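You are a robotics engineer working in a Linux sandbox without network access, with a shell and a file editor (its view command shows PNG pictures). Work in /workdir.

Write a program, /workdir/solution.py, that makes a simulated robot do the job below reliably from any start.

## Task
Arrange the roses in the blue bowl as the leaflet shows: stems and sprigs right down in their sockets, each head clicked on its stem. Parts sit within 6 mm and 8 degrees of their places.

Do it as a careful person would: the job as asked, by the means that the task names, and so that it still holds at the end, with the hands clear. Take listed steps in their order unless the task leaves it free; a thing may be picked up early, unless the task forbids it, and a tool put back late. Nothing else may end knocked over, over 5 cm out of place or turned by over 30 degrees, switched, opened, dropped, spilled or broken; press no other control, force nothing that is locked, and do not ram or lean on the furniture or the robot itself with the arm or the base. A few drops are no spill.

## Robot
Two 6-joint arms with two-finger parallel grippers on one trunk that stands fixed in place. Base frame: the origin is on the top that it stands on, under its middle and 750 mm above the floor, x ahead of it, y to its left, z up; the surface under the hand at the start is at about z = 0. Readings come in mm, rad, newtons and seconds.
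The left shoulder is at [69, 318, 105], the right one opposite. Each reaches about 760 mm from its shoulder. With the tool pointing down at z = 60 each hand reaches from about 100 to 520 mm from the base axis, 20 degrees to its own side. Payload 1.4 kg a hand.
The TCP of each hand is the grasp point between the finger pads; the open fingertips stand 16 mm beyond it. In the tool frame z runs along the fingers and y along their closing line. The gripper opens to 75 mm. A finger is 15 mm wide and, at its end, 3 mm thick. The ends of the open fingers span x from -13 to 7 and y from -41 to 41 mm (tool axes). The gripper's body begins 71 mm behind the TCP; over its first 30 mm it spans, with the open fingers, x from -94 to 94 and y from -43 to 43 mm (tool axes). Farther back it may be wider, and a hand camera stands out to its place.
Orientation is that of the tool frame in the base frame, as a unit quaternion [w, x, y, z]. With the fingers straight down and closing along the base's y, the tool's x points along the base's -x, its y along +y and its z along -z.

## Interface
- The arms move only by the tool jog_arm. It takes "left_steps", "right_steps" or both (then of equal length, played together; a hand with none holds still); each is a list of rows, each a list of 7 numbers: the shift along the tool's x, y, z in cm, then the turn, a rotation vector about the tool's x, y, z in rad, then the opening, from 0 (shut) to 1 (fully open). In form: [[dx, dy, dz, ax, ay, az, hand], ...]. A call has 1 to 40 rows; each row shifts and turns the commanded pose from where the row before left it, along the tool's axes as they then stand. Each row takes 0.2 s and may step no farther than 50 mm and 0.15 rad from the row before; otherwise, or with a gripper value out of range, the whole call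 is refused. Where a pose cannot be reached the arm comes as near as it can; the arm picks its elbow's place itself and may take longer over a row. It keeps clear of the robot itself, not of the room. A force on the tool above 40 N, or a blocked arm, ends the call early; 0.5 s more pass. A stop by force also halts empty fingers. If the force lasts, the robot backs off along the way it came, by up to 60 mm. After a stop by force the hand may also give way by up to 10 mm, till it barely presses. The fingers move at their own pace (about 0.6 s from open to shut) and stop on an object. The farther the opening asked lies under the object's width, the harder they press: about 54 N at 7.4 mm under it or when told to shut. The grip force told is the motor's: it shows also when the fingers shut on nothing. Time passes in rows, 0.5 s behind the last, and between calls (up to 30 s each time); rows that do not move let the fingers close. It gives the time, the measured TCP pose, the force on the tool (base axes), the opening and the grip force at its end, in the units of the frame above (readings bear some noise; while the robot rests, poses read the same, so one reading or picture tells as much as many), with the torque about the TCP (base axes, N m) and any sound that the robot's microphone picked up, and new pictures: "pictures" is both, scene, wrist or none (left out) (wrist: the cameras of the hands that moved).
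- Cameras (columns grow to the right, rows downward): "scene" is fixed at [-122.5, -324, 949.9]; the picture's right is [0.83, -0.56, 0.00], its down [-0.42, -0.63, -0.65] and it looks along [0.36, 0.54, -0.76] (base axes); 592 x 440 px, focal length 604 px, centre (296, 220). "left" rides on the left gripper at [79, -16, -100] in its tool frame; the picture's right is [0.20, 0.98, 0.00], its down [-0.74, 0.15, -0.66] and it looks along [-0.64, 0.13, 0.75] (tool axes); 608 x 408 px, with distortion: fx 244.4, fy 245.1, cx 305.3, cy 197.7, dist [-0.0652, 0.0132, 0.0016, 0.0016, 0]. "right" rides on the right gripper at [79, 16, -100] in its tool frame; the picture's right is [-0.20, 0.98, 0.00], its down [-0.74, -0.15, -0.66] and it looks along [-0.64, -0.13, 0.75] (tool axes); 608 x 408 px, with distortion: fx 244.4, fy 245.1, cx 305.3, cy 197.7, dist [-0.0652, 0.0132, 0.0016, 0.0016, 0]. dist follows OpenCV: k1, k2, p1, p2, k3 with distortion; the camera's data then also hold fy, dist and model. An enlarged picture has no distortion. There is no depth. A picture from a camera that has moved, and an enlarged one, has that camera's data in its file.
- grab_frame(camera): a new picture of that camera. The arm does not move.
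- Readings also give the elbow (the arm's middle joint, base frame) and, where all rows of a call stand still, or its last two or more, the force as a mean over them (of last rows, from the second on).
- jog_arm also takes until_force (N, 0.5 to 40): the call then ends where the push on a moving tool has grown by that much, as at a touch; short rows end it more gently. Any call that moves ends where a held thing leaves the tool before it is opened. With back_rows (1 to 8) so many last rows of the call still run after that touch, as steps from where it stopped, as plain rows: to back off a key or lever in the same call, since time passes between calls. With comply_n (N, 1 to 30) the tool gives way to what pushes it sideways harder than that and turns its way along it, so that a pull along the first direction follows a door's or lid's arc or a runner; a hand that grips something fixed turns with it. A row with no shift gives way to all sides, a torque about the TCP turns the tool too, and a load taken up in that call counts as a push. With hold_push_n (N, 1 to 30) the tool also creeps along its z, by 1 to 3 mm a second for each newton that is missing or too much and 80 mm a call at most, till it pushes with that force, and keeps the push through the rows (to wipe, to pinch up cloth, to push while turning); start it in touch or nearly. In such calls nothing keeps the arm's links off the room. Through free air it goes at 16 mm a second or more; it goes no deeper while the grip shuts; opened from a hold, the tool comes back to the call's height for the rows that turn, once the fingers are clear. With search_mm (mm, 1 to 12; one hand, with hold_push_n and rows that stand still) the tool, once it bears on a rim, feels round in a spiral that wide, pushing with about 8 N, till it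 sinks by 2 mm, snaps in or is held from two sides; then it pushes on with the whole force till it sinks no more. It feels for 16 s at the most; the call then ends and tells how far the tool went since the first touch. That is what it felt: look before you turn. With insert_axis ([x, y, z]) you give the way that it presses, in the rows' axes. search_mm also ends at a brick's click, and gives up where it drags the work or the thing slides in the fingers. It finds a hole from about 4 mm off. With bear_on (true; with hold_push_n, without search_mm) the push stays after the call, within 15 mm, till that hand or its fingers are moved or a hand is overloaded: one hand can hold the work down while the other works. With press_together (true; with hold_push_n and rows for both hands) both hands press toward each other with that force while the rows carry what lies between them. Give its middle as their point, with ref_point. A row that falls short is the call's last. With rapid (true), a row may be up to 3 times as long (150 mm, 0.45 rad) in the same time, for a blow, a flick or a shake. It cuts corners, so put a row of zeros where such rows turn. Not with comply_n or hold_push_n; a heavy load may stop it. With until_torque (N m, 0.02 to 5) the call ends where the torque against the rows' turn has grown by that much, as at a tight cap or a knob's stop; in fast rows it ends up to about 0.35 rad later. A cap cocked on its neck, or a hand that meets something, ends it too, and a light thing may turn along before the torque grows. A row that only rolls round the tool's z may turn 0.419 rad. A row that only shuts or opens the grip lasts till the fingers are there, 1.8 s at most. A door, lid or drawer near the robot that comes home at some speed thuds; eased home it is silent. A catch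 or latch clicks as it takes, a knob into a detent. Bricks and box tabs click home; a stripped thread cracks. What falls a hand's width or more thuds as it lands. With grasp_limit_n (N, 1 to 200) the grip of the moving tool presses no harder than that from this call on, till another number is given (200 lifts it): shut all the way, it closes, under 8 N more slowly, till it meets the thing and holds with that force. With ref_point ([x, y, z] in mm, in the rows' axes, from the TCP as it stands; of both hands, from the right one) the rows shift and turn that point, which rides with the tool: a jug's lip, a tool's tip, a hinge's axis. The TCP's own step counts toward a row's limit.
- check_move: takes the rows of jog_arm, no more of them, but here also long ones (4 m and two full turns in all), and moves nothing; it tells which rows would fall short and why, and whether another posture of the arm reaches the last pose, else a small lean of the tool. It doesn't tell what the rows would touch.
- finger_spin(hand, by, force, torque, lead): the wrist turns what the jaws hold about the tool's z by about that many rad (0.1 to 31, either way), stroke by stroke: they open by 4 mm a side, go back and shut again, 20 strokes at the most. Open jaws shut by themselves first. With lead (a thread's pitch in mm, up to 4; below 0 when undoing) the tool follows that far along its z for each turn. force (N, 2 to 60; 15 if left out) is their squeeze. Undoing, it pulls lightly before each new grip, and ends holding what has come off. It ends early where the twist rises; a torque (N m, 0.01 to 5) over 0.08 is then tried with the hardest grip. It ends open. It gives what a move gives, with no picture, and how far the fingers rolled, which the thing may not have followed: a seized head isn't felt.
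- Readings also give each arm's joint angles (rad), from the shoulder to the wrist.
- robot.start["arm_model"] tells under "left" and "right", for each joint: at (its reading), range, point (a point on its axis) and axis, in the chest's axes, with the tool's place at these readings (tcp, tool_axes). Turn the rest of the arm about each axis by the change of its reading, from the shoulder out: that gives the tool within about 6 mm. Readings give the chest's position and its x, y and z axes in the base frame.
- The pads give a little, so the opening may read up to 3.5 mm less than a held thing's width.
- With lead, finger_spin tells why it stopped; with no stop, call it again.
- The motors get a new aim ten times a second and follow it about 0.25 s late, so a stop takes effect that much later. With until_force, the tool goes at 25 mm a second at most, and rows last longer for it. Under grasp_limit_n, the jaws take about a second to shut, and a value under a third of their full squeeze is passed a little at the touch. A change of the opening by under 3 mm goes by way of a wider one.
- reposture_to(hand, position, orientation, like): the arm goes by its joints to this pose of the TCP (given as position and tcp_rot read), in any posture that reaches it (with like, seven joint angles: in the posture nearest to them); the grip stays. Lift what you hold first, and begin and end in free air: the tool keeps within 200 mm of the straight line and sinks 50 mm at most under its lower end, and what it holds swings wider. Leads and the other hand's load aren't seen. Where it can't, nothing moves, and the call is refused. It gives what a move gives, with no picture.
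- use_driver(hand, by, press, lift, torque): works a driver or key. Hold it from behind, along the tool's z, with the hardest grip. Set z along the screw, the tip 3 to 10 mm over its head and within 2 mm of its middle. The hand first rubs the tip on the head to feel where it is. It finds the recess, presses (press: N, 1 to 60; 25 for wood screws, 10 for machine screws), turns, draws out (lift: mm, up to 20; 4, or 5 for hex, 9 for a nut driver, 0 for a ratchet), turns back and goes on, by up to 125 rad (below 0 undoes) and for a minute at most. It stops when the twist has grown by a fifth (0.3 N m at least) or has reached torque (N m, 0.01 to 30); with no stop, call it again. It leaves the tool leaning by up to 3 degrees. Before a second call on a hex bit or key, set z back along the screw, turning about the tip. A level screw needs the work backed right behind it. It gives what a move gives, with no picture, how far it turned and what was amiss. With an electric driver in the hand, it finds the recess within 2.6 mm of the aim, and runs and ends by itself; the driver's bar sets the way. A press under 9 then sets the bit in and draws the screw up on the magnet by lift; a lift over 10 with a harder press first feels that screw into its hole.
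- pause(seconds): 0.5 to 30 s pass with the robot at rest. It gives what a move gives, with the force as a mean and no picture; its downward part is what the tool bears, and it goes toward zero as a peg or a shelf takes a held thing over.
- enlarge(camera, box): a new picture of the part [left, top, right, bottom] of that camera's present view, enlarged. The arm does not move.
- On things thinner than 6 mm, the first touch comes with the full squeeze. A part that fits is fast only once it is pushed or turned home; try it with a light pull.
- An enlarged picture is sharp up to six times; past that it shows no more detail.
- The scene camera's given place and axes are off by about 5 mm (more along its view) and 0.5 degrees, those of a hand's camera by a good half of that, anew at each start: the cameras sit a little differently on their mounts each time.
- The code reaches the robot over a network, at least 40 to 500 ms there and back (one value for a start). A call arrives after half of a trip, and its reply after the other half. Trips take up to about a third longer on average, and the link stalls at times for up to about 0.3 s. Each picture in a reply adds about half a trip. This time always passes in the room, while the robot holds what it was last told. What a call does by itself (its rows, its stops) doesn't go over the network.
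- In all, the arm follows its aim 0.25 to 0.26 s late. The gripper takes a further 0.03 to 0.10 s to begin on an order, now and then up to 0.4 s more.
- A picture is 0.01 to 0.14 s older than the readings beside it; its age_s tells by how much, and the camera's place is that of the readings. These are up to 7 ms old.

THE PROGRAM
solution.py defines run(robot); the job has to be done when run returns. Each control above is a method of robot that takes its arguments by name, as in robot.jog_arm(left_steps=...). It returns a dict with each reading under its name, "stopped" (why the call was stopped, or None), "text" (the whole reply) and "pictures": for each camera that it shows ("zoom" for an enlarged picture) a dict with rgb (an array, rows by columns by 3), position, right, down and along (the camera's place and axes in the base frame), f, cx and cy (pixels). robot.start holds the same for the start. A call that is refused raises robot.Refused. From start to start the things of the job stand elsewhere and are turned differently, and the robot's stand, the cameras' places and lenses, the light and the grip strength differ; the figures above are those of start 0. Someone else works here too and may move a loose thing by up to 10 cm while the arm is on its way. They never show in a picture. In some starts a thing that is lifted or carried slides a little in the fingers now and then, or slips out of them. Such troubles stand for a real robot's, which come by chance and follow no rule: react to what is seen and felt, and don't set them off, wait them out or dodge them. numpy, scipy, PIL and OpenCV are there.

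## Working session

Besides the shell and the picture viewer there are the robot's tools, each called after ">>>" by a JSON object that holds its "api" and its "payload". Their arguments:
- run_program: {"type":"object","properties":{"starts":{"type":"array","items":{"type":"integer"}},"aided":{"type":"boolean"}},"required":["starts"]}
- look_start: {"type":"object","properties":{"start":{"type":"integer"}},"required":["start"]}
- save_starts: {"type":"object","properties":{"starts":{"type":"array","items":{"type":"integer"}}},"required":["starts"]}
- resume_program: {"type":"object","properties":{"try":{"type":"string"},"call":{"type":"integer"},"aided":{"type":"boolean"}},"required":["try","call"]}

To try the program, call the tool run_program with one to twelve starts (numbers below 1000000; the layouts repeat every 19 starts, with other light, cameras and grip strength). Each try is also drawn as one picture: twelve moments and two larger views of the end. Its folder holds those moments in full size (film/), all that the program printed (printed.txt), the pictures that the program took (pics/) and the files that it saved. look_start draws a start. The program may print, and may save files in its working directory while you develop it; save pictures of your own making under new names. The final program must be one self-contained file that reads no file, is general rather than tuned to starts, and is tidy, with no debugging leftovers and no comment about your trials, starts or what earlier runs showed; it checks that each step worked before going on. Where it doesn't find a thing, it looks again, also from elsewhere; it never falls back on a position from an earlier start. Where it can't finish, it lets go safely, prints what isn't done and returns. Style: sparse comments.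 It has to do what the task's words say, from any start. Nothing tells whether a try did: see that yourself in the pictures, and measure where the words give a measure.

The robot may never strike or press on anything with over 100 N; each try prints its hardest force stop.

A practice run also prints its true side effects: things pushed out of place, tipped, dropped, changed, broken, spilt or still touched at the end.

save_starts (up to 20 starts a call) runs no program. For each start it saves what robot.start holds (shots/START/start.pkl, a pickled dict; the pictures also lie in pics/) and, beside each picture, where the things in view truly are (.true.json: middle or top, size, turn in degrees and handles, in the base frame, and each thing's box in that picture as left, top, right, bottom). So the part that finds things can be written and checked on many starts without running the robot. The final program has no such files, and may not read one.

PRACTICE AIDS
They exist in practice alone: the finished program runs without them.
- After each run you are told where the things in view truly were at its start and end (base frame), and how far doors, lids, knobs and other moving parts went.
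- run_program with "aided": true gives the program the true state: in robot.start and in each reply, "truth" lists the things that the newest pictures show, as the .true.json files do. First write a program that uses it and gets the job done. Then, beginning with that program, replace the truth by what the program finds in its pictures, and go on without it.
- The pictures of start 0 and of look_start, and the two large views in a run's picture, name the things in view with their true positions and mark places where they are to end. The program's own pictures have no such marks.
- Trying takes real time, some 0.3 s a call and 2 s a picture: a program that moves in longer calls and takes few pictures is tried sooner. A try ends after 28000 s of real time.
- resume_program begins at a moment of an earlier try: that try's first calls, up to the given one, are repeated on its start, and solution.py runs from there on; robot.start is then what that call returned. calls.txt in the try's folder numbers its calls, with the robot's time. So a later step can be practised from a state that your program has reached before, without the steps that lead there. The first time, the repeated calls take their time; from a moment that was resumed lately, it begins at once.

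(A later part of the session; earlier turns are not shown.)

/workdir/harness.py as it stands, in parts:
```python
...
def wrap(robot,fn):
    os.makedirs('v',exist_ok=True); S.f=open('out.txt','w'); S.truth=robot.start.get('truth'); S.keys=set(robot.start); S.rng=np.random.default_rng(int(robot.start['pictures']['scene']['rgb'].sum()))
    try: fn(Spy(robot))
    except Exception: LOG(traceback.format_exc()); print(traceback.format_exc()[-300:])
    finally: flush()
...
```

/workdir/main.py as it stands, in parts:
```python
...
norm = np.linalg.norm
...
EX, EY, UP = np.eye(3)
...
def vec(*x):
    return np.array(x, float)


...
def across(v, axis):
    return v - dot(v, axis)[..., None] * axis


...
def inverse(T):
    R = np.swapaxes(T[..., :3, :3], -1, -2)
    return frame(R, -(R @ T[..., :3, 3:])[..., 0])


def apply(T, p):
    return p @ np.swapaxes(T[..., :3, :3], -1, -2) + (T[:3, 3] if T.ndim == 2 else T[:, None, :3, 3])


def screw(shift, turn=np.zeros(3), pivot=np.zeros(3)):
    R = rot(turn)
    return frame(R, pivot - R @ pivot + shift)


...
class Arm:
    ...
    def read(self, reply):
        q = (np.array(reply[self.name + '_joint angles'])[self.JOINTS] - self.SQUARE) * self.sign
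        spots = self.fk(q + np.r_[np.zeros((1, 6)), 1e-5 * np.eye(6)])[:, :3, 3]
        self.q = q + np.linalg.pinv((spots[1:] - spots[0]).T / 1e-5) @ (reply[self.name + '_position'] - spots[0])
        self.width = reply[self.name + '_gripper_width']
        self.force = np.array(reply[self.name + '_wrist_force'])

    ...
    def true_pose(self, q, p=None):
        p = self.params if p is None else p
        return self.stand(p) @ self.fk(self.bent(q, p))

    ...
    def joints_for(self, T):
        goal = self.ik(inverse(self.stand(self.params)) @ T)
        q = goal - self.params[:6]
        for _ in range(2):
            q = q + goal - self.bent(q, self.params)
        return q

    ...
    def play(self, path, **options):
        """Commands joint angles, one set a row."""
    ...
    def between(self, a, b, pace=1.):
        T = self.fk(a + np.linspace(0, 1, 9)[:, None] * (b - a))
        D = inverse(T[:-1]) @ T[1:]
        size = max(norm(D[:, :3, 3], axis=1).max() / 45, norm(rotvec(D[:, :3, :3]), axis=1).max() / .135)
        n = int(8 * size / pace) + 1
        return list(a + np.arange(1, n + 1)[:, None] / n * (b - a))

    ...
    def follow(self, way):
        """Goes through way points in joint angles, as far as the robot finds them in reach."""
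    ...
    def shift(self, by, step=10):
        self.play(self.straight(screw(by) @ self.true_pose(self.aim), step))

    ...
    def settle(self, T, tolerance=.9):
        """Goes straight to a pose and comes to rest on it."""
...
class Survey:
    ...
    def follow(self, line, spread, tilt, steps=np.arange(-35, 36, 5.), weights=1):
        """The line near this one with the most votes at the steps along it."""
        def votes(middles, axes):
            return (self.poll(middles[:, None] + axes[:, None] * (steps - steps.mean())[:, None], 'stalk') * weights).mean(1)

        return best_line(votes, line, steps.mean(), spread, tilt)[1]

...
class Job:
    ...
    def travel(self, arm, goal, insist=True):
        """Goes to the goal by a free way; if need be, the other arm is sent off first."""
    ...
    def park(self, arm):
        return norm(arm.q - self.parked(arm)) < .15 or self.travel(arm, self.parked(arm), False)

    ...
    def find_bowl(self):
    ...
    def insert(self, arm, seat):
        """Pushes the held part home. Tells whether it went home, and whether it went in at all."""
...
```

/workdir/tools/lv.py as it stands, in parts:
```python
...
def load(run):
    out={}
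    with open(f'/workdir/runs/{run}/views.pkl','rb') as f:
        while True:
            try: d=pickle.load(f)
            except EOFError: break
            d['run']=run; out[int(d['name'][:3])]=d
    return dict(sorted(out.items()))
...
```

```bash
cd /workdir; ls runs/026_start310/ | head -50; ls runs/026_start310/v | tail -40; cat sol_resume.py; cat tools/lv.py
```

```text
calls.txt
fail385.png
fail664.png
film
film.png
job066.pkl
job094.pkl
job120.pkl
job146.pkl
job177.pkl
job207.pkl
job235.pkl
job264.pkl
job292.pkl
job318.pkl
job345.pkl
job373.pkl
job402.pkl
job428.pkl
job455.pkl
out.txt
pics
printed.txt
solution.py
v
views.pkl
102_aim_l.png
103_aim_r.png
104_aim_l.png
105_aim_r.png
106_done_l.png
107_done_r.png
108_pre_l.png
109_aim_l.png
110_aim_r.png
111_aim_l.png
112_aim_r.png
113_done_l.png
114_done_r.png
115_pre_l.png
116_aim_l.png
117_aim_r.png
118_aim_l.png
119_aim_r.png
120_done_l.png
121_done_r.png
122_pre_l.png
123_aim_l.png
124_aim_r.png
125_aim_l.png
126_aim_r.png
127_done_l.png
128_done_r.png
129_pre_r.png
130_aim_r.png
131_aim_l.png
132_aim_r.png
133_aim_l.png
134_aim_r.png
135_aim_l.png
136_aim_r.png
137_aim_l.png
138_aim_s.png
139_aim_l.png
140__s.png
141_bowl_s.png
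import sys, pickle
sys.path.insert(0,'/workdir')
import harness, main
PKL='/workdir/runs/018_start120/job411.pkl'; START=120
def run(robot):
    real=robot.start; st=pickle.load(open('/workdir/shots/%d/start.pkl'%START,'rb'))
    class R:
        start=st; Refused=robot.Refused
        def __getattr__(s,n): return getattr(robot,n)
    def go(r):
        job=pickle.load(open(PKL,'rb')); job.robot=r; job.sure=False; job.anchored=getattr(job,'anchored',False)
        for a in job.arms: a.robot=r
        f=main.Arm.follow; n=[2]
        def follow(self,way):
            n[0]-=1
            return True if n[0]>=0 else f(self,way)
        fb=job.find_bowl; job.find_bowl=lambda: job.__dict__.pop('find_bowl')
        main.Arm.follow=follow; main.Job=lambda r:job
        if not job.anchored:
            shift=-main.np.mean([a.params[9:12] for a in job.arms],0)*[1,1,0]
            job.placed={k:p.moved(main.screw(shift)) for k,p in job.placed.items()}; job.anchor()
        import builtins; harness.pickle=type('P',(),{'dump':staticmethod(lambda o,f: None if type(o).__name__=='Job' else pickle.dump(o,f))})
        main.run(r)
    harness.wrap(R(), go)
import sys; sys.path.insert(0,'/workdir')
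import pickle,cv2,numpy as np,main,harness
from main import *
main.LOG=lambda *a:None
Kind.__new__.__defaults__=(None,)
def load(run):
    out={}
    with open(f'/workdir/runs/{run}/views.pkl','rb') as f:
        while True:
            try: d=pickle.load(f)
            except EOFError: break
            d['run']=run; out[int(d['name'][:3])]=d
    return dict(sorted(out.items()))
def view(d):
    rgb=cv2.imread(f"/workdir/runs/{d['run']}/v/{d['name']}.png")[...,::-1].copy()
    v=View(dict(rgb=rgb,f=d['f'],cx=d['centre'][0]+.5,cy=d['centre'][1]+.5),d['pose'],d['gains']); v.screens=d['screens']; v.bodies=d.get('bodies',MAST); v.name=d['run'][4:]+' '+d['name']; return v
def sheet(ims,names,n=3,sc=.7,out='/tmp/a.png',gamma=.8):
    o=[]
    for r,k in zip(ims,names):
        im=np.zeros((410,608,3),np.uint8)
        if r.ndim==2: r=np.dstack([np.clip(r*255,0,255).astype(np.uint8)]*3)
        if not k.endswith('_s'): r=r[::-1,::-1]
        r=(255*(r[:410,:608,::-1]/255.)**gamma).astype(np.uint8); im[:r.shape[0],:r.shape[1]]=r
        im=cv2.resize(im,None,fx=sc,fy=sc,interpolation=cv2.INTER_AREA); cv2.putText(im,k,(5,15),0,.5,(0,255,255),1); o.append(im)
    while len(o)%n: o.append(o[0]*0)
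    cv2.imwrite(out,np.vstack([np.hstack(o[i:i+n]) for i in range(0,len(o),n)]))
def dots(im,px,col):
    for p in np.atleast_2d(px): cv2.circle(im,(int(round(p[0])),int(round(p[1]))),1,col,-1)
if __name__=='__main__':
    n,sc=int(sys.argv[1]),float(sys.argv[2]); vs=[]
    for a in sys.argv[3:]:
        if 'start' in a: D=load(a)
        elif a.isdigit(): vs.append(view(D[int(a)]))
        else: vs+=[view(d) for d in D.values() if a in d['name']]
    sheet([v.rgb for v in vs],[v.name for v in vs],n,sc)
```

```bash
cd /workdir; python3 tools/lv.py 3 0.9 026_start310 132 133 134 135 136 137 139; grep -n "^5[0][0-5]\|^47[0-9]" runs/026_start310/calls.txt | cut -c1-200
```

```text
470:470 862.0 s jog_arm
471:471 862.4 s enlarge
472:472 863.0 s enlarge
473:473 865.5 s jog_arm
474:474 867.8 s jog_arm
475:475 869.9 s jog_arm
476:476 872.4 s jog_arm
477:477 874.7 s jog_arm
478:478 877.2 s jog_arm
479:479 879.7 s jog_arm
500:500 919.4 s enlarge
501:501 921.5 s check_move
502:502 925.4 s jog_arm
503:503 925.8 s enlarge
504:504 927.1 s jog_arm
505:505 928.2 s jog_arm
```

View /tmp/a.png

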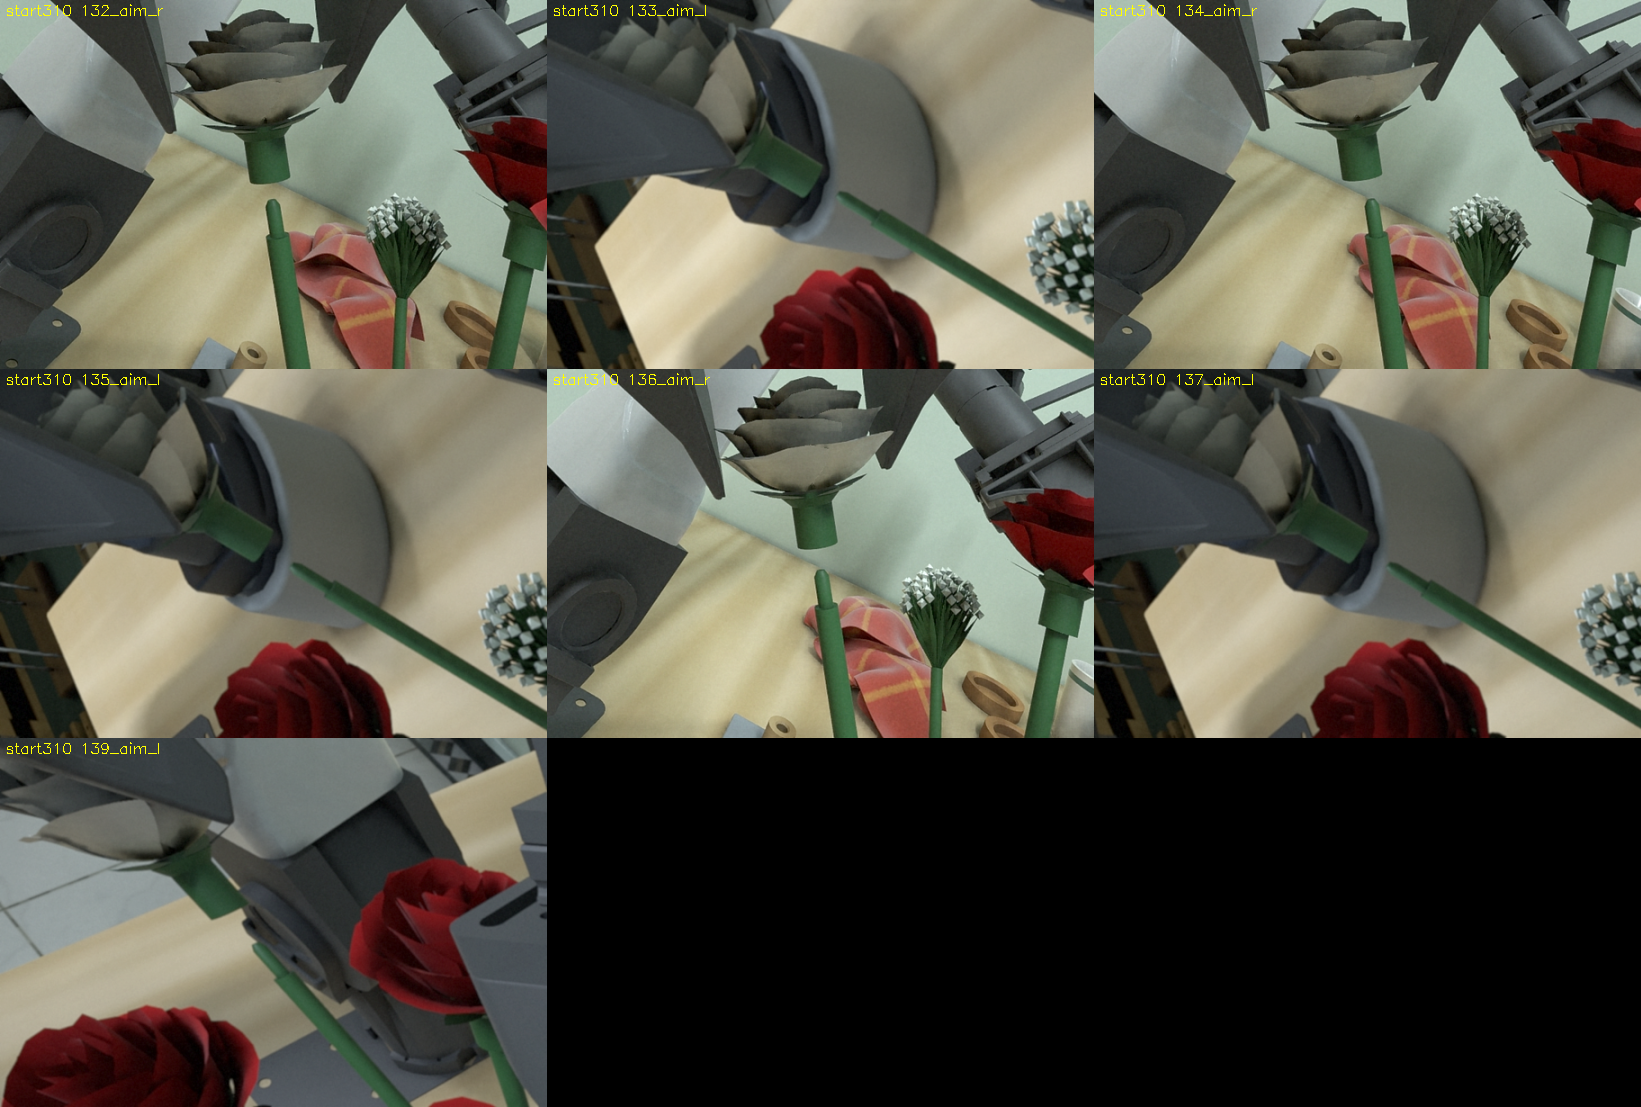

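```bash
cd /workdir; cat > /tmp/p1.py <<'E'
import glob,re,numpy as np,collections
rows=[]
for f in sorted(glob.glob('runs/0[12][0-9]_start*/out.txt')):
    if int(f[5:8])<15: continue
    L=open(f).read().split('\n'); st=None; n=0
    for l in L:
        m=re.search(r'stage (\d) (\w+)',l)
        if m: st=m.groups(); n=0
        m=re.search(r'push (8|12) 0.00 ([\d.]+) reached ([-\d.]+) \[([^\]]*)\]',l)
        if m:
            n+=1
            v=np.array(m.group(4).split(),float)
            rows.append((f[5:-8],st,int(m.group(1)),n,float(m.group(2)),float(m.group(3)),v))
for d in (8,12):
    r=[x for x in rows if x[2]==d and x[3]==1]
    print(d,len(r),'first fails',sum(x[5]<d-4.5 for x in r),'lat pct',np.percentile([np.linalg.norm(x[6]) for x in r],[50,75,90,97]).round(1),'reach',np.percentile([x[5] for x in r],[3,10,25,50,75]))
    for x in r:
        if x[5]<d-4.5 or np.linalg.norm(x[6])>3: print('  ',x[0],x[1],x[5],x[6], 'n=',max(y[3] for y in rows if y[0]==x[0] and y[1]==x[1] and y[2]==d))
E
python3 /tmp/p1.py; cat harness.py | head -80
```

```text
8 229 first fails 16 lat pct [0.8 1.3 1.9 3.4] reach [1.468 4.9   6.5   7.1   7.5  ]
   015_start50 ('5', 'right') 1.2 [2.23 2.48 0.59] n= 8
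   015_start50 ('3', 'left') 0.7 [ 3.31  0.32 -1.2 ] n= 3
   016_start57 ('5', 'right') 1.9 [ 2.38  2.31 -0.74] n= 5
   017_start101 ('4', 'right') -1.3 [3.13 1.45 1.93] n= 15
   017_start101 ('4', 'right') 2.9 [ 1.73 -0.37  1.06] n= 15
   017_start107 ('5', 'left') 1.5 [ 0.99 -1.04 -0.88] n= 2
   017_start95 ('3', 'left') 1.7 [ 2.74  0.23 -0.96] n= 2
   018_start109 ('2', 'right') 3.4 [0.67 0.43 0.18] n= 2
   018_start109 ('3', 'left') 0.7 [ 2.12 -0.09 -0.64] n= 3
   018_start112 ('1', 'left') 0.3 [ 5.47 -1.17  0.88] n= 2
   018_start98 ('5', 'right') -0.1 [0.19 3.63 1.88] n= 3
   025_start120 ('4', 'right') 1.5 [0.86 1.73 0.54] n= 4
   026_start306 ('5', 'left') 1.7 [ 2.31 -0.63 -1.08] n= 2
   026_start310 ('4', 'right') 1.3 [-0.31  3.81 -0.19] n= 8
   026_start312 ('5', 'right') 3.0 [-2.    2.99  2.25] n= 3
   026_start315 ('2', 'right') 2.0 [0.43 1.63 0.41] n= 2
12 329 first fails 74 lat pct [0.6 0.9 1.3 1.6] reach [ 1.084  1.58   9.3   11.1   11.7  ]
   015_start49 ('5', 'left') 2.1 [ 0.26 -0.12 -0.14] n= 2
   015_start50 ('2', 'left') 0.4 [ 0.94 -0.51  0.01] n= 3
   015_start50 ('5', 'left') 1.4 [ 0.81 -0.32 -0.39] n= 8
   015_start50 ('3', 'left') 1.3 [ 0.68 -0.13 -0.13] n= 3
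   015_start50 ('6', 'left') -0.5 [ 1.61  0.25 -0.93] n= 5
   015_start61 ('3', 'left') 1.8 [ 0.8  -0.05 -0.2 ] n= 3
   015_start61 ('6', 'left') 2.1 [ 0.67 -0.43 -0.38] n= 2
   015_start63 ('5', 'left') 1.5 [ 0.74 -0.16 -0.29] n= 3
   015_start65 ('2', 'left') 0.8 [ 0.94 -0.45  0.02] n= 3
   015_start65 ('3', 'left') 1.4 [ 0.51 -0.06 -0.12] n= 2
   015_start65 ('6', 'left') 1.4 [ 1.34 -0.23 -0.77] n= 4
   016_start57 ('0', 'left') 6.3 [-0.89  0.03  0.19] n= 2
   016_start57 ('1', 'left') 3.0 [-0.45 -0.72  0.08] n= 2
   016_start57 ('5', 'left') 4.1 [ 0.49 -0.11 -0.19] n= 7
   016_start57 ('3', 'left') 4.2 [-0.49 -1.2   0.74] n= 2
   016_start57 ('6', 'left') 1.2 [ 0.86 -0.2  -0.5 ] n= 5
   016_start57 ('8', 'right') 3.4 [4.32 3.35 2.92] n= 5
   016_start59 ('5', 'left') 6.3 [-0.19 -0.32 -0.1 ] n= 2
   016_start64 ('1', 'left') 1.4 [ 0.42 -0.09  0.06] n= 2
   016_start64 ('3', 'left') 2.5 [ 0.09 -0.33  0.14] n= 2
   016_start64 ('6', 'left') 0.8 [ 1.18 -0.05 -0.68] n= 5
   016_start64 ('8', 'left') 2.5 [ 2.3  -0.46  0.43] n= 2
   016_start64 ('7', 'left') 1.5 [2.2  0.61 0.33] n= 2
   016_start84 ('1', 'left') 1.7 [ 0.12 -0.78  0.16] n= 2
   017_start101 ('3', 'left') 2.7 [ 0.47 -0.02 -0.12] n= 2
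   017_start103 ('0', 'left') 1.2 [ 0.55 -0.79 -0.12] n= 2
   017_start103 ('2', 'left') 1.1 [ 0.14 -0.76 -0.12] n= 2
   017_start103 ('1', 'left') 1.2 [ 0.89 -1.09  0.3 ] n= 2
   017_start103 ('5', 'left') 2.1 [0.16 0.22 0.06] n= 2
   017_start103 ('3', 'left') 1.0 [ 0.95  0.4  -0.48] n= 3
   017_start103 ('6', 'left') 1.4 [ 0.26 -0.31 -0.15] n= 2
   017_start107 ('0', 'left') 1.1 [ 1.13 -0.88 -0.24] n= 5
   017_start107 ('5', 'left') 1.4 [-0.02  0.    0.01] n= 2
   017_start107 ('3', 'left') 1.9 [ 1.43 -0.68 -0.07] n= 3
   017_start107 ('6', 'left') 2.3 [ 0.69 -0.93 -0.4 ] n= 2
   017_start108 ('4', 'left') 2.0 [ 0.26  0.1  -0.03] n= 2
   017_start95 ('3', 'left') 1.3 [ 0.89  0.4  -0.46] n= 2
   017_start95 ('5', 'left') 1.3 [ 0.62 -1.22 -0.79] n= 4
   017_start97 ('0', 'left') 1.0 [ 0.6   0.   -0.13] n= 5
   017_start97 ('5', 'left') 1.9 [ 0.87 -0.07 -0.29] n= 7
   017_start97 ('3', 'left') 1.0 [ 1.38 -0.33 -0.23] n= 3
   018_start100 ('2', 'left') 1.7 [ 0.58 -0.09  0.04] n= 3
   018_start100 ('5', 'left') 2.3 [ 0.78  0.21 -0.12] n= 2
   018_start100 ('3', 'left') 6.2 [-0.73 -1.25  0.83] n= 2
   018_start102 ('2', 'left') 1.2 [ 0.41 -0.37 -0.02] n= 2
   018_start102 ('5', 'left') 2.1 [ 1.11  0.18 -0.23] n= 2
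   018_start102 ('3', 'left') 2.5 [ 0.2  -0.7   0.29] n= 2
   018_start102 ('6', 'left') 1.6 [ 0.54 -0.04 -0.31] n= 2
   018_start109 ('1', 'left') 4.2 [-0.83 -1.23  0.14] n= 2
   018_start109 ('5', 'left') 2.0 [ 0.14 -0.14 -0.11] n= 2
   018_start109 ('3', 'left') 1.9 [ 0.63 -0.12 -0.12] n= 3
   018_start109 ('6', 'left') 0.7 [ 1.09  0.29 -0.63] n= 6
   018_start110 ('5', 'left') 1.8 [ 1.18 -0.26 -0.47] n= 6
   018_start110 ('3', 'left') 2.7 [ 0.19 -0.34  0.12] n= 2
   018_start110 ('6', 'left') 0.2 [ 1.77 -0.27 -1.02] n= 5
   018_start111 ('3', 'left') 2.3 [ 0.86 -0.55  0.03] n= 2
   018_start112 ('0', 'left') 1.2 [ 1.09 -0.2  -0.23] n= 2
   018_start112 ('5', 'left') 2.1 [ 0.22  0.09 -0.02] n= 2
   018_start112 ('6', 'left') 0.7 [ 1.04  0.68 -0.6 ] n= 6
   018_start113 ('5', 'left') 1.9 [ 0.56 -0.15 -0.24] n= 6
   018_start96 ('5', 'left') 2.3 [0.37 0.3  0.04] n= 2
   018_start98 ('0', 'left') 1.5 [ 1.03 -0.29 -0.22] n= 7
   026_start305 ('6', 'left') 1.4 [ 1.25 -0.02 -0.72] n= 2
   026_start306 ('3', 'left') 2.2 [ 1.09 -0.73  0.05] n= 2
   026_start308 ('5', 'left') 6.4 [-0.4   0.19  0.21] n= 2
   026_start310 ('0', 'left') 1.3 [ 0.97  0.21 -0.21] n= 2
   026_start310 ('5', 'left') 1.7 [ 0.69 -0.15 -0.27] n= 2
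   026_start310 ('3', 'left') 2.1 [ 0.89 -0.22 -0.15] n= 3
   026_start312 ('1', 'left') 6.8 [-0.39  0.35 -0.11] n= 2
   026_start312 ('5', 'left') 1.9 [ 0.93 -0.28 -0.41] n= 4
   026_start312 ('3', 'left') 2.4 [ 0.58 -1.27  0.47] n= 2
   026_start316 ('5', 'left') 1.3 [ 0.27 -0.64 -0.4 ] n= 6
   026_start316 ('3', 'left') 2.5 [ 0.76 -0.97  0.27] n= 2
   026_start316 ('6', 'left') 1.1 [ 1.09 -1.16 -0.62] n= 3
"""development wrapper: logging, saved views, truth"""
import main, pickle, time, traceback, json, cv2, os
from main import *
np.set_printoptions(precision=2,suppress=True,linewidth=200)
S=type('S',(),{})(); S.n=0; S.clock=0; S.views=[]; S.slip=None; S.rate=0; S.left=0
def LOG(*a):
    print('[%d %.0fs cpu%.0f]'%(S.n,S.clock,time.process_time()),*['%.2f'%x if isinstance(x,(float,np.floating)) else x for x in a],file=S.f,flush=True)
def SAVE(job,view,tag):
    k=len(S.views); name='%03d_%s_%s'%(k,tag,view.arm.name[0] if view.arm else 's')
    S.views.append(dict(name=name,view=view,call=S.n,bowl=job.bowl,held=[a.held and a.held.moved(a.pose) for a in job.arms],placed={(k[0].name,k[1]):Part(p.kind,p.line) for k,p in job.placed.items()},loose=[Part(p.kind,p.line) for p in job.loose],tools=[a.pose for a in job.arms]))
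    cv2.imwrite('v/'+name+'.png',view.rgb[...,::-1]); flush(2)
def flush(keep=0):
    with open('views.pkl','ab') as f:
        for d in S.views[:len(S.views)-keep]:
            if 'view' in d and (keep==0 or 'wide' not in d['name'] or len(S.views)-int(d['name'][:3])>24):
                v=d.pop('view'); d.update(f=v.f,centre=v.centre,pose=v.pose,screens=v.screens,bodies=v.bodies,gains=v.gains); pickle.dump(d,f)
def HEARD(r):
    return [l for l in r['text'].split('\n') if l.split(':')[0] not in S.keys and 'allow' not in l and 'mean' not in l and 'stops so far' not in l]
def STOCK(job):
    LOG('stock',len(job.loose),'; '.join('%s %s%s'%(p.kind.name[:3],np.round(p.line.foot).astype(int),'' if p.upright else p.line.axis) for p in job.loose))
main.LOG,main.SAVE,main.HEARD,main.STOCK=LOG,SAVE,HEARD,STOCK
class Spy:
    def __init__(s,r): s.r=r; s.start=r.start; s.Refused=r.Refused
    def __getattr__(s,name):
        def call(**k):
            if name=='jog_arm' and S.slip is not None:
                key=[x for x in k if x.endswith('_steps')][0]; rows=k[key]
                if rows[0][6]==0 and len(rows)>3:
                    if S.slip<len(rows):
                        z=[0]*6; S.n+=1; r=s.r.jog_arm(**{key:rows[:S.slip]+[z+[0]]*2}); w=r[key[:-6]+'_gripper_width']
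                        LOG('FAULT: let go at',r[key[:-6]+'_position'],w); S.n+=2; s.r.jog_arm(**{key:[z+[min((w+9)/75,1)]]*4}); r=s.r.jog_arm(**{key:[z+[0]]})
                        r['stopped']='let go for a test'; S.slip=None; return r
                    S.slip-=len(rows)
            S.n+=1; r=getattr(s.r,name)(**k); S.clock=r.get('clock',S.clock)
            if name=='jog_arm' and (r['stopped'] or [h for h in HEARD(r) if h not in ('heard: snap','heard')]): LOG('  reply',r['stopped'],HEARD(r))
            return r
        return call
def wrap(robot,fn):
    os.makedirs('v',exist_ok=True); S.f=open('out.txt','w'); S.truth=robot.start.get('truth'); S.keys=set(robot.start); S.rng=np.random.default_rng(int(robot.start['pictures']['scene']['rgb'].sum()))
    try: fn(Spy(robot))
    except Exception: LOG(traceback.format_exc()); print(traceback.format_exc()[-300:])
    finally: flush()
def draw(job,extra,name):
    im=np.full((700,1300,3),255,np.uint8)
    sets=[(job.room(job.arms[0],mate=False).capsules,(0,140,0)),(MAST,(90,90,90))]+[(a.body(),c) for a,c in zip(job.arms,((255,0,0),(0,0,255)))]+[(e,(255,0,255)) for e in extra]
    for caps,col in sets:
        ov=im.copy()
        for c in caps:
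            for f in (lambda p:(int(400-p[1]*.7),int(560-p[0]*.7)),lambda p:(int(1000-p[1]*.6),int(600-p[2]*.6))):
                cv2.line(ov,f(c[:3]),f(c[3:6]),col,max(1,int(c[6]*1.3)))
        im=cv2.addWeighted(im,.55,ov,.45,0)
    cv2.imwrite(name,im)
_travel=Job.travel
def travel(self,arm,goal,*a):
    try: ok=_travel(self,arm,goal,*a)
    except Trouble: draw(self,[arm.body(goal)],'fail%d.png'%S.n); raise
    if not ok: draw(self,[arm.body(goal)],'fail%d.png'%S.n)
    return ok
Job.travel=travel
_grasp=Job.grasp
def grasp(self,plan):
    S.slip=None; ok=_grasp(self,plan)
    if ok and S.left and S.rng.random()<S.rate: S.slip=int(S.rng.integers(2,24)); S.left-=1
    return ok
Job.grasp=grasp
_stage=Job.stage
def stage(self,*a):
    _stage(self,*a)
    if S.slip is not None: S.slip=None; S.left+=1
Job.stage=stage
_advance=Job.advance
def advance(self,*a):
    r=self.robot; self.robot=None
    for x in self.arms: x.robot=None
    pickle.dump(self,open('job%03d.pkl'%S.n,'wb')); self.robot=r
    for x in self.arms: x.robot=r
    return _advance(self,*a)
Job.advance=advance
```

```bash
cd /workdir; cat > /tmp/cfg.py <<'E'
import sys; sys.path.insert(0,'/workdir/tools'); sys.path.insert(0,'/workdir')
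from lv import *
D=load('026_start310'); job=pickle.load(open('runs/026_start310/job455.pkl','rb'))
out=[]
for k,d in D.items():
    if 'aim' in d['name']:
        for i,h in enumerate(d['held']):
            if h is not None and d['name'][-1]=='lr'[i]:
                out.append((k,i,job.arms[i].joints_for(d['tools'][i]),h.line.axis,h.line.foot))
for o in out: print(o[0],o[1],o[2].round(2),o[3].round(2),o[4].round(0))
pickle.dump(out,open('/tmp/cfg.pkl','wb'))
E
python3 /tmp/cfg.py; cat sol_dev.py
```

```text
29 0 [-0.06 -0.2   0.09  1.32  0.26  0.4 ] [ 0.21 -0.    0.98] [298. 259. 118.]
31 0 [-0.07 -0.24  0.19  1.25  0.27  0.4 ] [0.21 0.   0.98] [296. 257. 103.]
36 0 [-0.38 -0.52  0.33  1.25  0.19  0.71] [-0.1  -0.18  0.98] [269. 240. 118.]
38 0 [-0.36 -0.55  0.42  1.19  0.2   0.73] [-0.11 -0.18  0.98] [271. 243. 104.]
43 0 [ 0.05 -0.74  0.48  1.12  0.06 -0.19] [-0.11  0.18  0.98] [270. 277. 119.]
45 0 [ 0.02 -0.75  0.55  1.07  0.05 -0.21] [-0.1   0.18  0.98] [271. 273. 103.]
50 0 [-0.57 -0.02 -0.02  1.3  -0.11  0.25] [ 0.25 -0.43  0.87] [306. 213. 112.]
52 0 [-0.56 -0.05  0.07  1.26 -0.11  0.27] [ 0.25 -0.44  0.86] [302. 219. 100.]
59 0 [ 0.41 -0.08  0.09  1.34  0.42  0.1 ] [0.25 0.43 0.86] [306. 303. 112.]
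61 0 [ 0.39 -0.11  0.17  1.27  0.41  0.08] [0.25 0.43 0.87] [303. 297. 100.]
66 0 [-0.88 -0.96  0.55  1.44 -0.11  1.02] [-0.5   0.    0.86] [228. 258. 112.]
68 0 [-0.71 -0.98  0.61  1.38 -0.    1.17] [-0.5   0.01  0.87] [234. 258. 100.]
73 0 [-0.15  0.05 -0.11  1.26 -0.06 -0.1 ] [ 0.5  -0.    0.87] [337. 258. 112.]
75 0 [-0.14 -0.03  0.03  1.16 -0.03 -0.12] [ 0.5  -0.    0.87] [328. 257. 100.]
81 0 [-1.06 -0.28  0.21  1.42 -0.34  0.31] [-0.24 -0.44  0.87] [249. 211. 112.]
83 0 [-0.99 -0.31  0.27  1.36 -0.28  0.36] [-0.25 -0.44  0.86] [255. 216. 100.]
88 0 [ 0.86 -0.61  0.43  1.37  0.51 -0.03] [-0.25  0.42  0.87] [253. 308. 113.]
90 0 [ 0.74 -0.62  0.48  1.31  0.43 -0.11] [-0.25  0.43  0.87] [256. 300. 100.]
95 0 [-0.41 -0.28  0.12  1.24 -0.51 -0.55] [ 0.23 -0.01  0.97] [324. 257. 208.]
97 0 [-0.41 -0.29  0.17  1.24 -0.49 -0.57] [ 0.25 -0.    0.97] [319. 257. 194.]
102 0 [-0.91 -0.6   0.37  1.19 -0.66 -0.38] [-0.12 -0.21  0.97] [257. 217. 208.]
104 0 [-0.88 -0.65  0.46  1.13 -0.64 -0.33] [-0.12 -0.21  0.97] [258. 223. 194.]
109 0 [ 0.32 -0.82  0.47  1.1   0.37  0.09] [-0.11  0.21  0.97] [258. 297. 209.]
111 0 [ 0.29 -0.84  0.52  1.08  0.34  0.07] [-0.12  0.22  0.97] [261. 294. 194.]
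116 0 [-0.72 -0.02 -0.03  1.24 -0.43 -0.09] [ 0.26 -0.46  0.85] [331. 168. 188.]
118 0 [-0.72 -0.05  0.04  1.21 -0.45 -0.07] [ 0.26 -0.46  0.85] [329. 176. 179.]
123 0 [ 0.47 -0.09  0.03  1.31  0.47  0.12] [0.27 0.45 0.85] [332. 345. 192.]
125 0 [ 0.43 -0.12  0.08  1.29  0.41  0.13] [0.28 0.46 0.85] [330. 340. 177.]
130 1 [ 1.43  0.57 -0.67  0.87  0.   -0.84] [-0.53 -0.    0.85] [176. 256. 194.]
132 1 [ 1.41  0.58 -0.61  0.8  -0.01 -0.85] [-0.53  0.    0.85] [185. 261. 178.]
134 1 [ 1.43  0.54 -0.53  0.72  0.05 -0.8 ] [-0.54  0.01  0.84] [184. 260. 178.]
136 1 [ 1.42  0.54 -0.53  0.71  0.04 -0.8 ] [-0.53  0.    0.85] [185. 260. 179.]
import sys
sys.path.insert(0,'/workdir')
import harness, main
def run(robot):
    harness.wrap(robot, main.run)
```

```bash
cd /workdir; cat > sol_exp.py <<'E'
import sys,pickle
sys.path.insert(0,'/workdir')
import harness, main
from main import *
def go(robot):
    L=harness.LOG
    job=Job(robot); job.find_bowl()
    for arm in job.arms: arm.follow([arm.aim - vec(0, .4, 0, 0, 0, 0)])
    job.table=job.table._replace(ceiling=135)
    for arm in job.arms: job.park(arm)
    for k,i,q,axis,foot in pickle.load(open('/tmp/cfg.pkl','rb')):
        if k not in (132,52,68,118,75,38): continue
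        arm=job.arms[i]; T=screw(25*UP)@arm.true_pose(q); tip=apply(inverse(T),foot+25*UP)
        try: job.travel(arm,arm.joints_for(screw(15*axis)@T))
        except Trouble as t: L(k,t); continue
        arm.settle(T); T=arm.pose; f0=apply(T,tip); L('cfg',k,'dq',(arm.joints_for(screw(-15*axis)@T)-arm.q)*1e3)
        for d in (2,4,6,9,12,15):
            goal=arm.joints_for(screw(-d*axis)@T); arm.play(arm.between(arm.aim,goal,.06))
            e=apply(arm.pose,tip)-f0; L('  d',d,'got %.1f'%(-e@axis),across(e,axis),'lag',(goal-arm.q)*1e3)
        arm.settle(T); T=arm.pose; f0=apply(T,tip); lag=0
        for d,n in ((4,0),(4,1),(7,0),(15,0)):
            goal=arm.joints_for(screw(-d*axis)@T); arm.play(arm.between(arm.aim,goal+lag,.06)); 
            e=apply(arm.pose,tip)-f0; L('  comp',d,'got %.1f'%(-e@axis),across(e,axis),'lag',(goal-arm.q)*1e3)
            if d==4: lag=lag+goal-arm.q
        arm.shift(40*axis)
def run(robot): harness.wrap(robot,go)
E
cp sol_exp.py solution.py
```

```text
(no output)
```

>>> {"api": "run_program", "payload": {"starts": [310,305]}}

```text
start 310: the program ran to its end; ended at 175 s after 109 calls; force stops 0; side effects: none; picture: runs/027_start310/film.png
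truly, at the start (base frame, mm): rose stem middle [192.0, 411.0, 69.0], turned -90.0 degrees; rose stem middle [244.0, 411.0, 69.0], turned -90.0 degrees; green sprig middle [447.0, 342.0, 68.0], turned -90.0 degrees; rose stem middle [296.0, 411.0, 69.0], turned -90.0 degrees; rose stem middle [348.0, 411.0, 69.0], turned -90.0 degrees; green sprig middle [375.0, 352.0, 68.0], turned -87.0 degrees; rose stem middle [400.0, 411.0, 69.0], turned -90.0 degrees; rose stem middle [452.0, 411.0, 69.0], turned -90.0 degrees; green sprig middle [372.0, 176.0, 68.0], turned -90.0 degrees; red rose head middle [71.0, 89.0, 22.0], turned -87.0 degrees; white rose head middle [280.0, 104.0, 30.0], turned -50.0 degrees; red rose head middle [446.0, 104.0, 30.0], turned -10.0 degrees; white rose head middle [363.0, 104.0, 30.0], turned 30.0 degrees; red rose head middle [446.0, 187.0, 30.0], turned 70.0 degrees; white rose head middle [446.0, 270.0, 30.0], turned 110.0 degrees; red cloth napkin middle [255.0, 608.0, 20.0], its own corners [[293.0, 595.0, 1.0], [289.0, 493.0, 1.0], [317.0, 550.0, 24.0], [251.0, 714.0, 1.0]], 20% lying open
truly, at the end (base frame, mm): rose stem middle [192.0, 411.0, 69.0], turned -90.0 degrees; rose stem middle [244.0, 411.0, 69.0], turned -90.0 degrees; green sprig middle [447.0, 342.0, 68.0], turned -90.0 degrees; rose stem middle [296.0, 411.0, 69.0], turned -90.0 degrees; rose stem middle [348.0, 411.0, 69.0], turned -90.0 degrees; green sprig middle [375.0, 352.0, 68.0], turned -87.0 degrees; rose stem middle [400.0, 411.0, 69.0], turned -90.0 degrees; rose stem middle [452.0, 411.0, 69.0], turned -90.0 degrees; green sprig middle [372.0, 176.0, 68.0], turned -90.0 degrees; red rose head middle [71.0, 89.0, 22.0], turned -87.0 degrees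; white rose head middle [280.0, 104.0, 30.0], turned -50.0 degrees; red rose head middle [446.0, 104.0, 30.0], turned -10.0 degrees; white rose head middle [363.0, 104.0, 30.0], turned 30.0 degrees; red rose head middle [446.0, 187.0, 30.0], turned 70.0 degrees; white rose head middle [446.0, 270.0, 30.0], turned 110.0 degrees; blue rose bowl middle [267.0, 256.0, 53.0], turned -90.0 degrees
traight(screw(by) @ self.true_pose(self.aim), step))
              ~~~~~~~~~~~~~^^^^^^^^^^^^^^^^^^^^^^^^^^^^^^^^^^^^^^^^^^^^
  File "/workdir/main.py", line 359, in straight
    raise Trouble('the %s arm cannot reach along the way' % self.name)
main.Trouble: the right arm cannot reach along the way

start 305: the program ran to its end; ended at 151 s after 110 calls; force stops 0; side effects: none; picture: runs/027_start305/film.png
truly, at the start (base frame, mm): rose stem middle [242.0, 411.0, 69.0], turned -90.0 degrees; rose stem middle [294.0, 411.0, 69.0], turned -90.0 degrees; green sprig middle [497.0, 342.0, 68.0], turned -90.0 degrees; rose stem middle [346.0, 411.0, 69.0], turned -90.0 degrees; rose stem middle [398.0, 411.0, 69.0], turned -90.0 degrees; green sprig middle [427.0, 349.0, 68.0], turned -90.0 degrees; rose stem middle [450.0, 411.0, 69.0], turned -90.0 degrees; rose stem middle [502.0, 411.0, 69.0], turned -90.0 degrees; green sprig middle [422.0, 176.0, 68.0], turned -90.0 degrees; red rose head middle [156.0, 151.0, 22.0], turned 162.0 degrees; white rose head middle [330.0, 104.0, 30.0], turned -50.0 degrees; red rose head middle [496.0, 104.0, 30.0], turned -10.0 degrees; white rose head middle [413.0, 104.0, 30.0], turned 30.0 degrees; red rose head middle [496.0, 187.0, 30.0], turned 70.0 degrees; white rose head middle [482.0, 285.0, 30.0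], turned 11.0 degrees; red cloth napkin middle [305.0, 608.0, 20.0], its own corners [[343.0, 595.0, 1.0], [339.0, 493.0, 1.0], [367.0, 550.0, 24.0], [301.0, 714.0, 1.0]], 20% lying open
truly, at the end (base frame, mm): rose stem middle [242.0, 411.0, 69.0], turned -90.0 degrees; rose stem middle [294.0, 411.0, 69.0], turned -90.0 degrees; green sprig middle [497.0, 342.0, 68.0], turned -90.0 degrees; rose stem middle [346.0, 411.0, 69.0], turned -90.0 degrees; rose stem middle [398.0, 411.0, 69.0], turned -90.0 degrees; green sprig middle [427.0, 349.0, 68.0], turned -90.0 degrees; rose stem middle [450.0, 411.0, 69.0], turned -90.0 degrees; rose stem middle [502.0, 411.0, 69.0], turned -90.0 degrees; green sprig middle [422.0, 176.0, 68.0], turned -90.0 degrees; red rose head middle [156.0, 151.0, 22.0], turned 162.0 degrees; white rose head middle [330.0, 104.0, 30.0], turned -50.0 degrees; red rose head middle [496.0, 104.0, 30.0], turned -10.0 degrees; white rose head middle [413.0, 104.0, 30.0], turned 30.0 degrees; red rose head middle [496.0, 187.0, 30.0], turned 70.0 degrees; white rose head middle [482.0, 285.0, 30.0], turned 11.0 degrees; blue rose bowl middle [317.0, 256.0, 53.0], turned -90.0 degrees
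traight(screw(by) @ self.true_pose(self.aim), step))
              ~~~~~~~~~~~~~^^^^^^^^^^^^^^^^^^^^^^^^^^^^^^^^^^^^^^^^^^^^
  File "/workdir/main.py", line 359, in straight
    raise Trouble('the %s arm cannot reach along the way' % self.name)
main.Trouble: the right arm cannot reach along the way
```

```bash
cd /workdir; cut -d']' -f2- runs/027_start310/out.txt | grep -v "File\|\^\|~" | cut -c1-130 | head -72; grep -A11 "cfg 132\|cfg 52" runs/027_start305/out.txt | cut -d']' -f2- | cut -c1-130
```

```text
 bowl [270.09 250.42  85.  ] -0.32
 cfg 38 dq [ 20.13 -20.53  72.19 -47.97   9.97  17.87]
   d 2 got 2.1 [ 0.43 -0.24  0.  ] lag [-0.94 -1.67  0.49  1.18 -0.96  0.37]
   d 4 got 4.3 [-0.27  0.19  0.01] lag [-0.84 -1.05 -0.04 -0.84  0.05  0.63]
   d 6 got 6.5 [1.16 0.67 0.25] lag [-4.23 -2.04 -0.37  2.71  0.23 -2.  ]
   d 9 got 8.8 [0.45 0.56 0.15] lag [-1.54 -2.22  2.46 -0.53  1.69  1.76]
   d 12 got 11.5 [ 0.6  -0.06  0.05] lag [ 2.46 -5.96  5.7  -1.23  3.71  5.2 ]
   d 15 got 14.7 [0.76 0.93 0.25] lag [-2.39 -4.31  4.81 -1.58  2.57  1.77]
   comp 4 got 3.3 [-1.    0.19 -0.07] lag [ 4.56 -3.22  5.91 -6.9   3.43  2.81]
   comp 4 got 4.1 [-0.05  0.6   0.1 ] lag [ 0.39 -4.28  3.5  -3.14  2.77  0.83]
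   comp 7 got 7.1 [ 0.12 -0.09 -0.  ] lag [ 4.54  1.53 -1.92  2.42  4.74  3.55]
   comp 15 got 15.4 [0.23 0.62 0.14] lag [ 4.85  0.72 -1.94  2.74  8.72  6.24]
 cfg 52 dq [ 13.34 -39.78  92.03 -53.64   3.81  12.86]
   d 2 got 2.2 [-0.66  0.23  0.31] lag [-0.   -1.45  1.93 -3.79  0.33  1.8 ]
   d 4 got 4.4 [-1.01  0.29  0.44] lag [ 0.57 -1.87  2.19 -5.35  0.41  1.56]
   d 6 got 5.8 [-0.68  0.02  0.2 ] lag [ 1.58 -3.54  4.6  -5.29  1.35  3.14]
   d 9 got 8.8 [-1.31 -0.34  0.21] lag [ 4.   -3.5   4.61 -6.52  2.2   5.66]
   d 12 got 12.4 [-0.53  0.26  0.28] lag [ 0.69 -1.64  0.85 -2.81  2.37  3.39]
   d 15 got 15.1 [0.11 0.31 0.13] lag [ 0.87 -5.49  4.38 -3.63  4.02  3.8 ]
   comp 4 got 4.3 [-0.32 -0.69 -0.26] lag [ 1.61 -9.52  7.21 -6.05  0.23  3.57]
   comp 4 got 4.7 [0.25 0.5  0.18] lag [-0.22  7.14 -9.08  5.97  1.26 -3.7 ]
   comp 7 got 5.9 [0.11 0.4  0.17] lag [ 0.5   0.25  4.17 -2.25  0.8  -0.78]
   comp 15 got 14.3 [-0.47 -0.32 -0.03] lag [ 5.47 -2.97  4.24 -3.93  3.55  1.9 ]
 cfg 68 dq [ 92.05 -11.4   63.45 -50.51  48.81  78.07]
   d 2 got 0.9 [0.32 0.54 0.18] lag [ 8.3  -0.91  4.53 -3.12  7.21  8.92]
   d 4 got 2.9 [0.12 1.28 0.06] lag [ 5.53 -1.16  4.98 -4.88  7.14  8.09]
   d 6 got 4.9 [-0.31  1.86 -0.19] lag [-1.64  0.69  4.79 -7.54  2.58  0.83]
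   d 9 got 8.0 [-0.53  0.88 -0.31] lag [ 0.79  1.14  3.59 -5.71  1.09  2.61]
   d 12 got 10.6 [0.59 0.88 0.33] lag [ 4.19 -1.89  6.75 -4.62  5.63  5.23]
   d 15 got 13.7 [0.08 0.08 0.05] lag [10.2  -1.01  5.49 -4.05  6.44  9.21]
   comp 4 got 3.1 [0.16 1.79 0.08] lag [ 5.17 -2.41  5.32 -6.41  8.35  4.67]
   comp 4 got 3.8 [0.66 0.35 0.38] lag [11.96 -2.76  1.77  0.45 10.96 10.29]
   comp 7 got 7.0 [-0.25 -0.26 -0.14] lag [-21.49  -3.48   2.99  -2.38 -16.58 -15.55]
   comp 15 got 15.8 [-1.14  0.26 -0.66] lag [-22.11  -6.13   1.38  -4.32 -16.66 -16.31]
 cfg 75 dq [ -3.59 -44.29  97.38 -53.    -1.44  -3.29]
   d 2 got 2.5 [ 0.05 -0.41 -0.03] lag [ 1.03 -4.39  2.6  -2.73  0.08  1.49]
   d 4 got 4.5 [ 0.03  0.27 -0.02] lag [-0.86 -5.83  4.06 -4.19 -0.42 -0.87]
   d 6 got 7.0 [-0.46 -0.08  0.27] lag [ 0.2  -4.73  2.53 -5.03 -0.36  0.62]
   d 9 got 9.0 [ 0.39  0.26 -0.22] lag [-0.73 -9.61  8.82 -6.01 -0.54 -2.03]
   d 12 got 12.1 [ 0.14  0.34 -0.08] lag [-1.05 -7.11  6.46 -5.02 -1.05 -2.67]
   d 15 got 15.5 [-0.3  -0.08  0.17] lag [ 0.43 -5.29  4.31 -5.04 -0.91 -1.45]
   comp 4 got 4.5 [-0.12 -0.06  0.07] lag [ 0.09 -8.83  7.65 -7.37  0.14  1.01]
   comp 4 got 4.2 [-1.13  0.47  0.65] lag [ 0.8  -2.15  4.44 -7.33  1.76 -0.89]
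   comp 7 got 7.1 [ 0.84  0.09 -0.49] lag [-2.13  4.94 -7.6   8.34 -2.41 -1.58]
   comp 15 got 14.7 [ 1.07  0.27 -0.62] lag [-3.34  3.55 -5.3   7.84 -3.58 -3.24]
 cfg 118 dq [  9.57 -45.38  97.03 -56.05   3.53   9.92]
   d 2 got 2.9 [-0.18 -0.67 -0.31] lag [ 2.07 -5.02  1.35 -3.95  1.01  1.16]
   d 4 got 5.0 [-0.4  -0.44 -0.12] lag [ 2.13 -3.01 -0.42 -3.44  1.16  0.53]
   d 6 got 6.9 [-0.37 -0.18  0.02] lag [ 1.39 -1.22 -1.65 -2.19  1.58  1.85]
   d 9 got 9.4 [-0.31 -0.48 -0.16] lag [ 2.98 -4.14  2.1  -4.2   2.51  1.78]
   d 12 got 12.5 [-0.54 -0.73 -0.23] lag [ 4.41 -5.97  3.5  -6.37  2.92  1.87]
   d 15 got 14.9 [-0.56 -0.73 -0.22] lag [ 4.1  -4.33  3.94 -5.06  2.    2.79]
   comp 4 got 5.2 [-0.19 -0.56 -0.24] lag [ 1.22 -4.06 -0.28 -3.26  0.82  2.59]
   comp 4 got 5.3 [ 0.13 -0.12 -0.1 ] lag [-0.65 -4.15 -0.26 -3.17  0.75  1.61]
   comp 7 got 4.4 [0.37 0.47 0.14] lag [-1.43  0.24  8.85 -0.61 -0.34  3.5 ]
   comp 15 got 12.2 [-0.03  0.05  0.04] lag [ 1.22 -1.77 11.24 -3.61  1.39  6.83]
 route ends right [ 91.45 -64.19] [ 1.43  0.67 -0.93  1.03  0.   -0.84]
 settle right 1 [ 0.11 -0.46  3.97]
 cfg 132 dq [-17.04 -28.08 101.49 -73.24 -12.2  -11.9 ]
   d 2 got 2.9 [-0.98  0.02 -0.61] lag [-0.61 -3.53  2.91 -3.24  0.52 -1.58]
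   d 4 got 5.2 [-1.71  0.48 -1.07] lag [-2.18 -7.35  7.34 -5.49 -1.2  -3.01]
   d 6 got 9.6 [-2.6   0.07 -1.63] lag [-1.93 -6.86 -1.34 -1.96 -2.78 -3.68]
   d 9 got 11.6 [-3.16  0.71 -1.98] lag [-4.68 -9.1   3.49 -3.3  -5.33 -5.86]
   d 12 got 15.6 [-3.33  0.69 -2.09] lag [-3.66 -9.87  1.77 -2.27 -4.4  -6.42]
   d 15 got 18.2 [-2.76  0.79 -1.73] lag [ -3.33 -13.42  10.94  -8.12  -5.04  -6.9 ]
   comp 4 got 8.1 [-2.66  0.25 -1.67] lag [-1.06 -7.84 -1.37 -1.55 -1.11 -3.19]
   comp 4 got 3.3 [ 1.2  -0.    0.75] lag [ 3.82 -1.    6.37 -3.4   7.25  1.8 ]
   comp 7 got 8.4 [-1.09  0.09 -0.68] lag [-0.71  1.13 -8.73  5.91 -0.85 -2.61]
   comp 15 got 14.7 [-0.54 -0.31 -0.34] lag [-2.09  4.29 -8.35  5.46 -3.59 -3.89]
 Traceback (most recent call last):
 cfg 52 dq [ 13.41 -39.64  91.75 -53.45   3.95  12.89]
   d 2 got 1.3 [-0.5  0.5  0.4] lag [ 0.29 -3.81  7.56 -7.39  0.26 -0.19]
   d 4 got 4.2 [-0.9   0.48  0.5 ] lag [ 0.96 -5.61  6.48 -8.76  1.47  1.33]
   d 6 got 6.7 [-0.41  0.36  0.3 ] lag [ 1.36 -6.84  4.43 -6.76  2.11 -1.06]
   d 9 got 9.4 [0.24 1.3  0.59] lag [-2.4  -7.    6.73 -7.22  2.6  -1.36]
   d 12 got 11.9 [-0.93  1.25  0.9 ] lag [  0.35  -6.51   9.23 -11.71   3.34   1.3 ]
   d 15 got 15.0 [-0.98  1.56  1.07] lag [  0.85  -5.8    8.76 -12.17   4.31  -0.17]
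   comp 4 got 4.8 [-0.8   0.41  0.44] lag [ 0.12 -4.94  3.43 -6.8   0.85  0.42]
   comp 4 got 3.6 [ 0.54 -0.37 -0.34] lag [ 1.49 -3.21  2.85 -0.11  1.17  0.36]
   comp 7 got 6.2 [0.09 0.66 0.31] lag [ 0.42  0.99  2.55 -1.97  1.84 -1.02]
   comp 15 got 14.1 [-0.88  0.72  0.62] lag [ 3.41  3.95  1.34 -3.67  3.72  1.03]
 cfg 68 dq [ 92.4  -11.47  63.4  -50.78  48.9   78.42]
--
 cfg 132 dq [-17.07 -27.5  100.43 -72.71 -12.3  -11.85]
   d 2 got 3.6 [-0.24  0.23 -0.15] lag [ 1.17 -4.45  3.21 -2.16  0.49  0.28]
   d 4 got 5.9 [-0.8   0.58 -0.51] lag [-0.25 -8.62  9.17 -5.73 -1.42 -1.31]
   d 6 got 8.7 [-1.05  1.06 -0.66] lag [  0.74 -12.92  14.23  -8.13   0.9   -1.81]
   d 9 got 13.6 [-2.14  1.06 -1.35] lag [ -0.05 -14.93  10.63  -7.01  -1.14  -2.31]
   d 12 got 17.0 [-3.07  1.03 -1.92] lag [ -1.75 -14.44   6.67  -5.24  -2.8   -2.52]
   d 15 got 20.0 [-2.85  1.13 -1.79] lag [ -1.51 -16.51  10.92  -7.77  -3.12  -2.88]
 settle right 1 [-1.7  0.9 -1.2]
   comp 4 got 6.7 [-1.99 -0.22 -1.24] lag [-1.28 -6.26  2.01 -5.26 -1.41 -1.27]
   comp 4 got 1.8 [1.33 0.87 0.83] lag [ 0.37 -2.29 11.06 -2.53  0.67 -1.19]
   comp 7 got 9.3 [-1.87 -0.16 -1.17] lag [ -0.87   2.93 -15.29   7.87   1.25   3.59]
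   comp 15 got 17.4 [ 0.13 -1.64  0.09] lag [  2.38   5.41 -14.32   4.82  -1.5    0.18]
```

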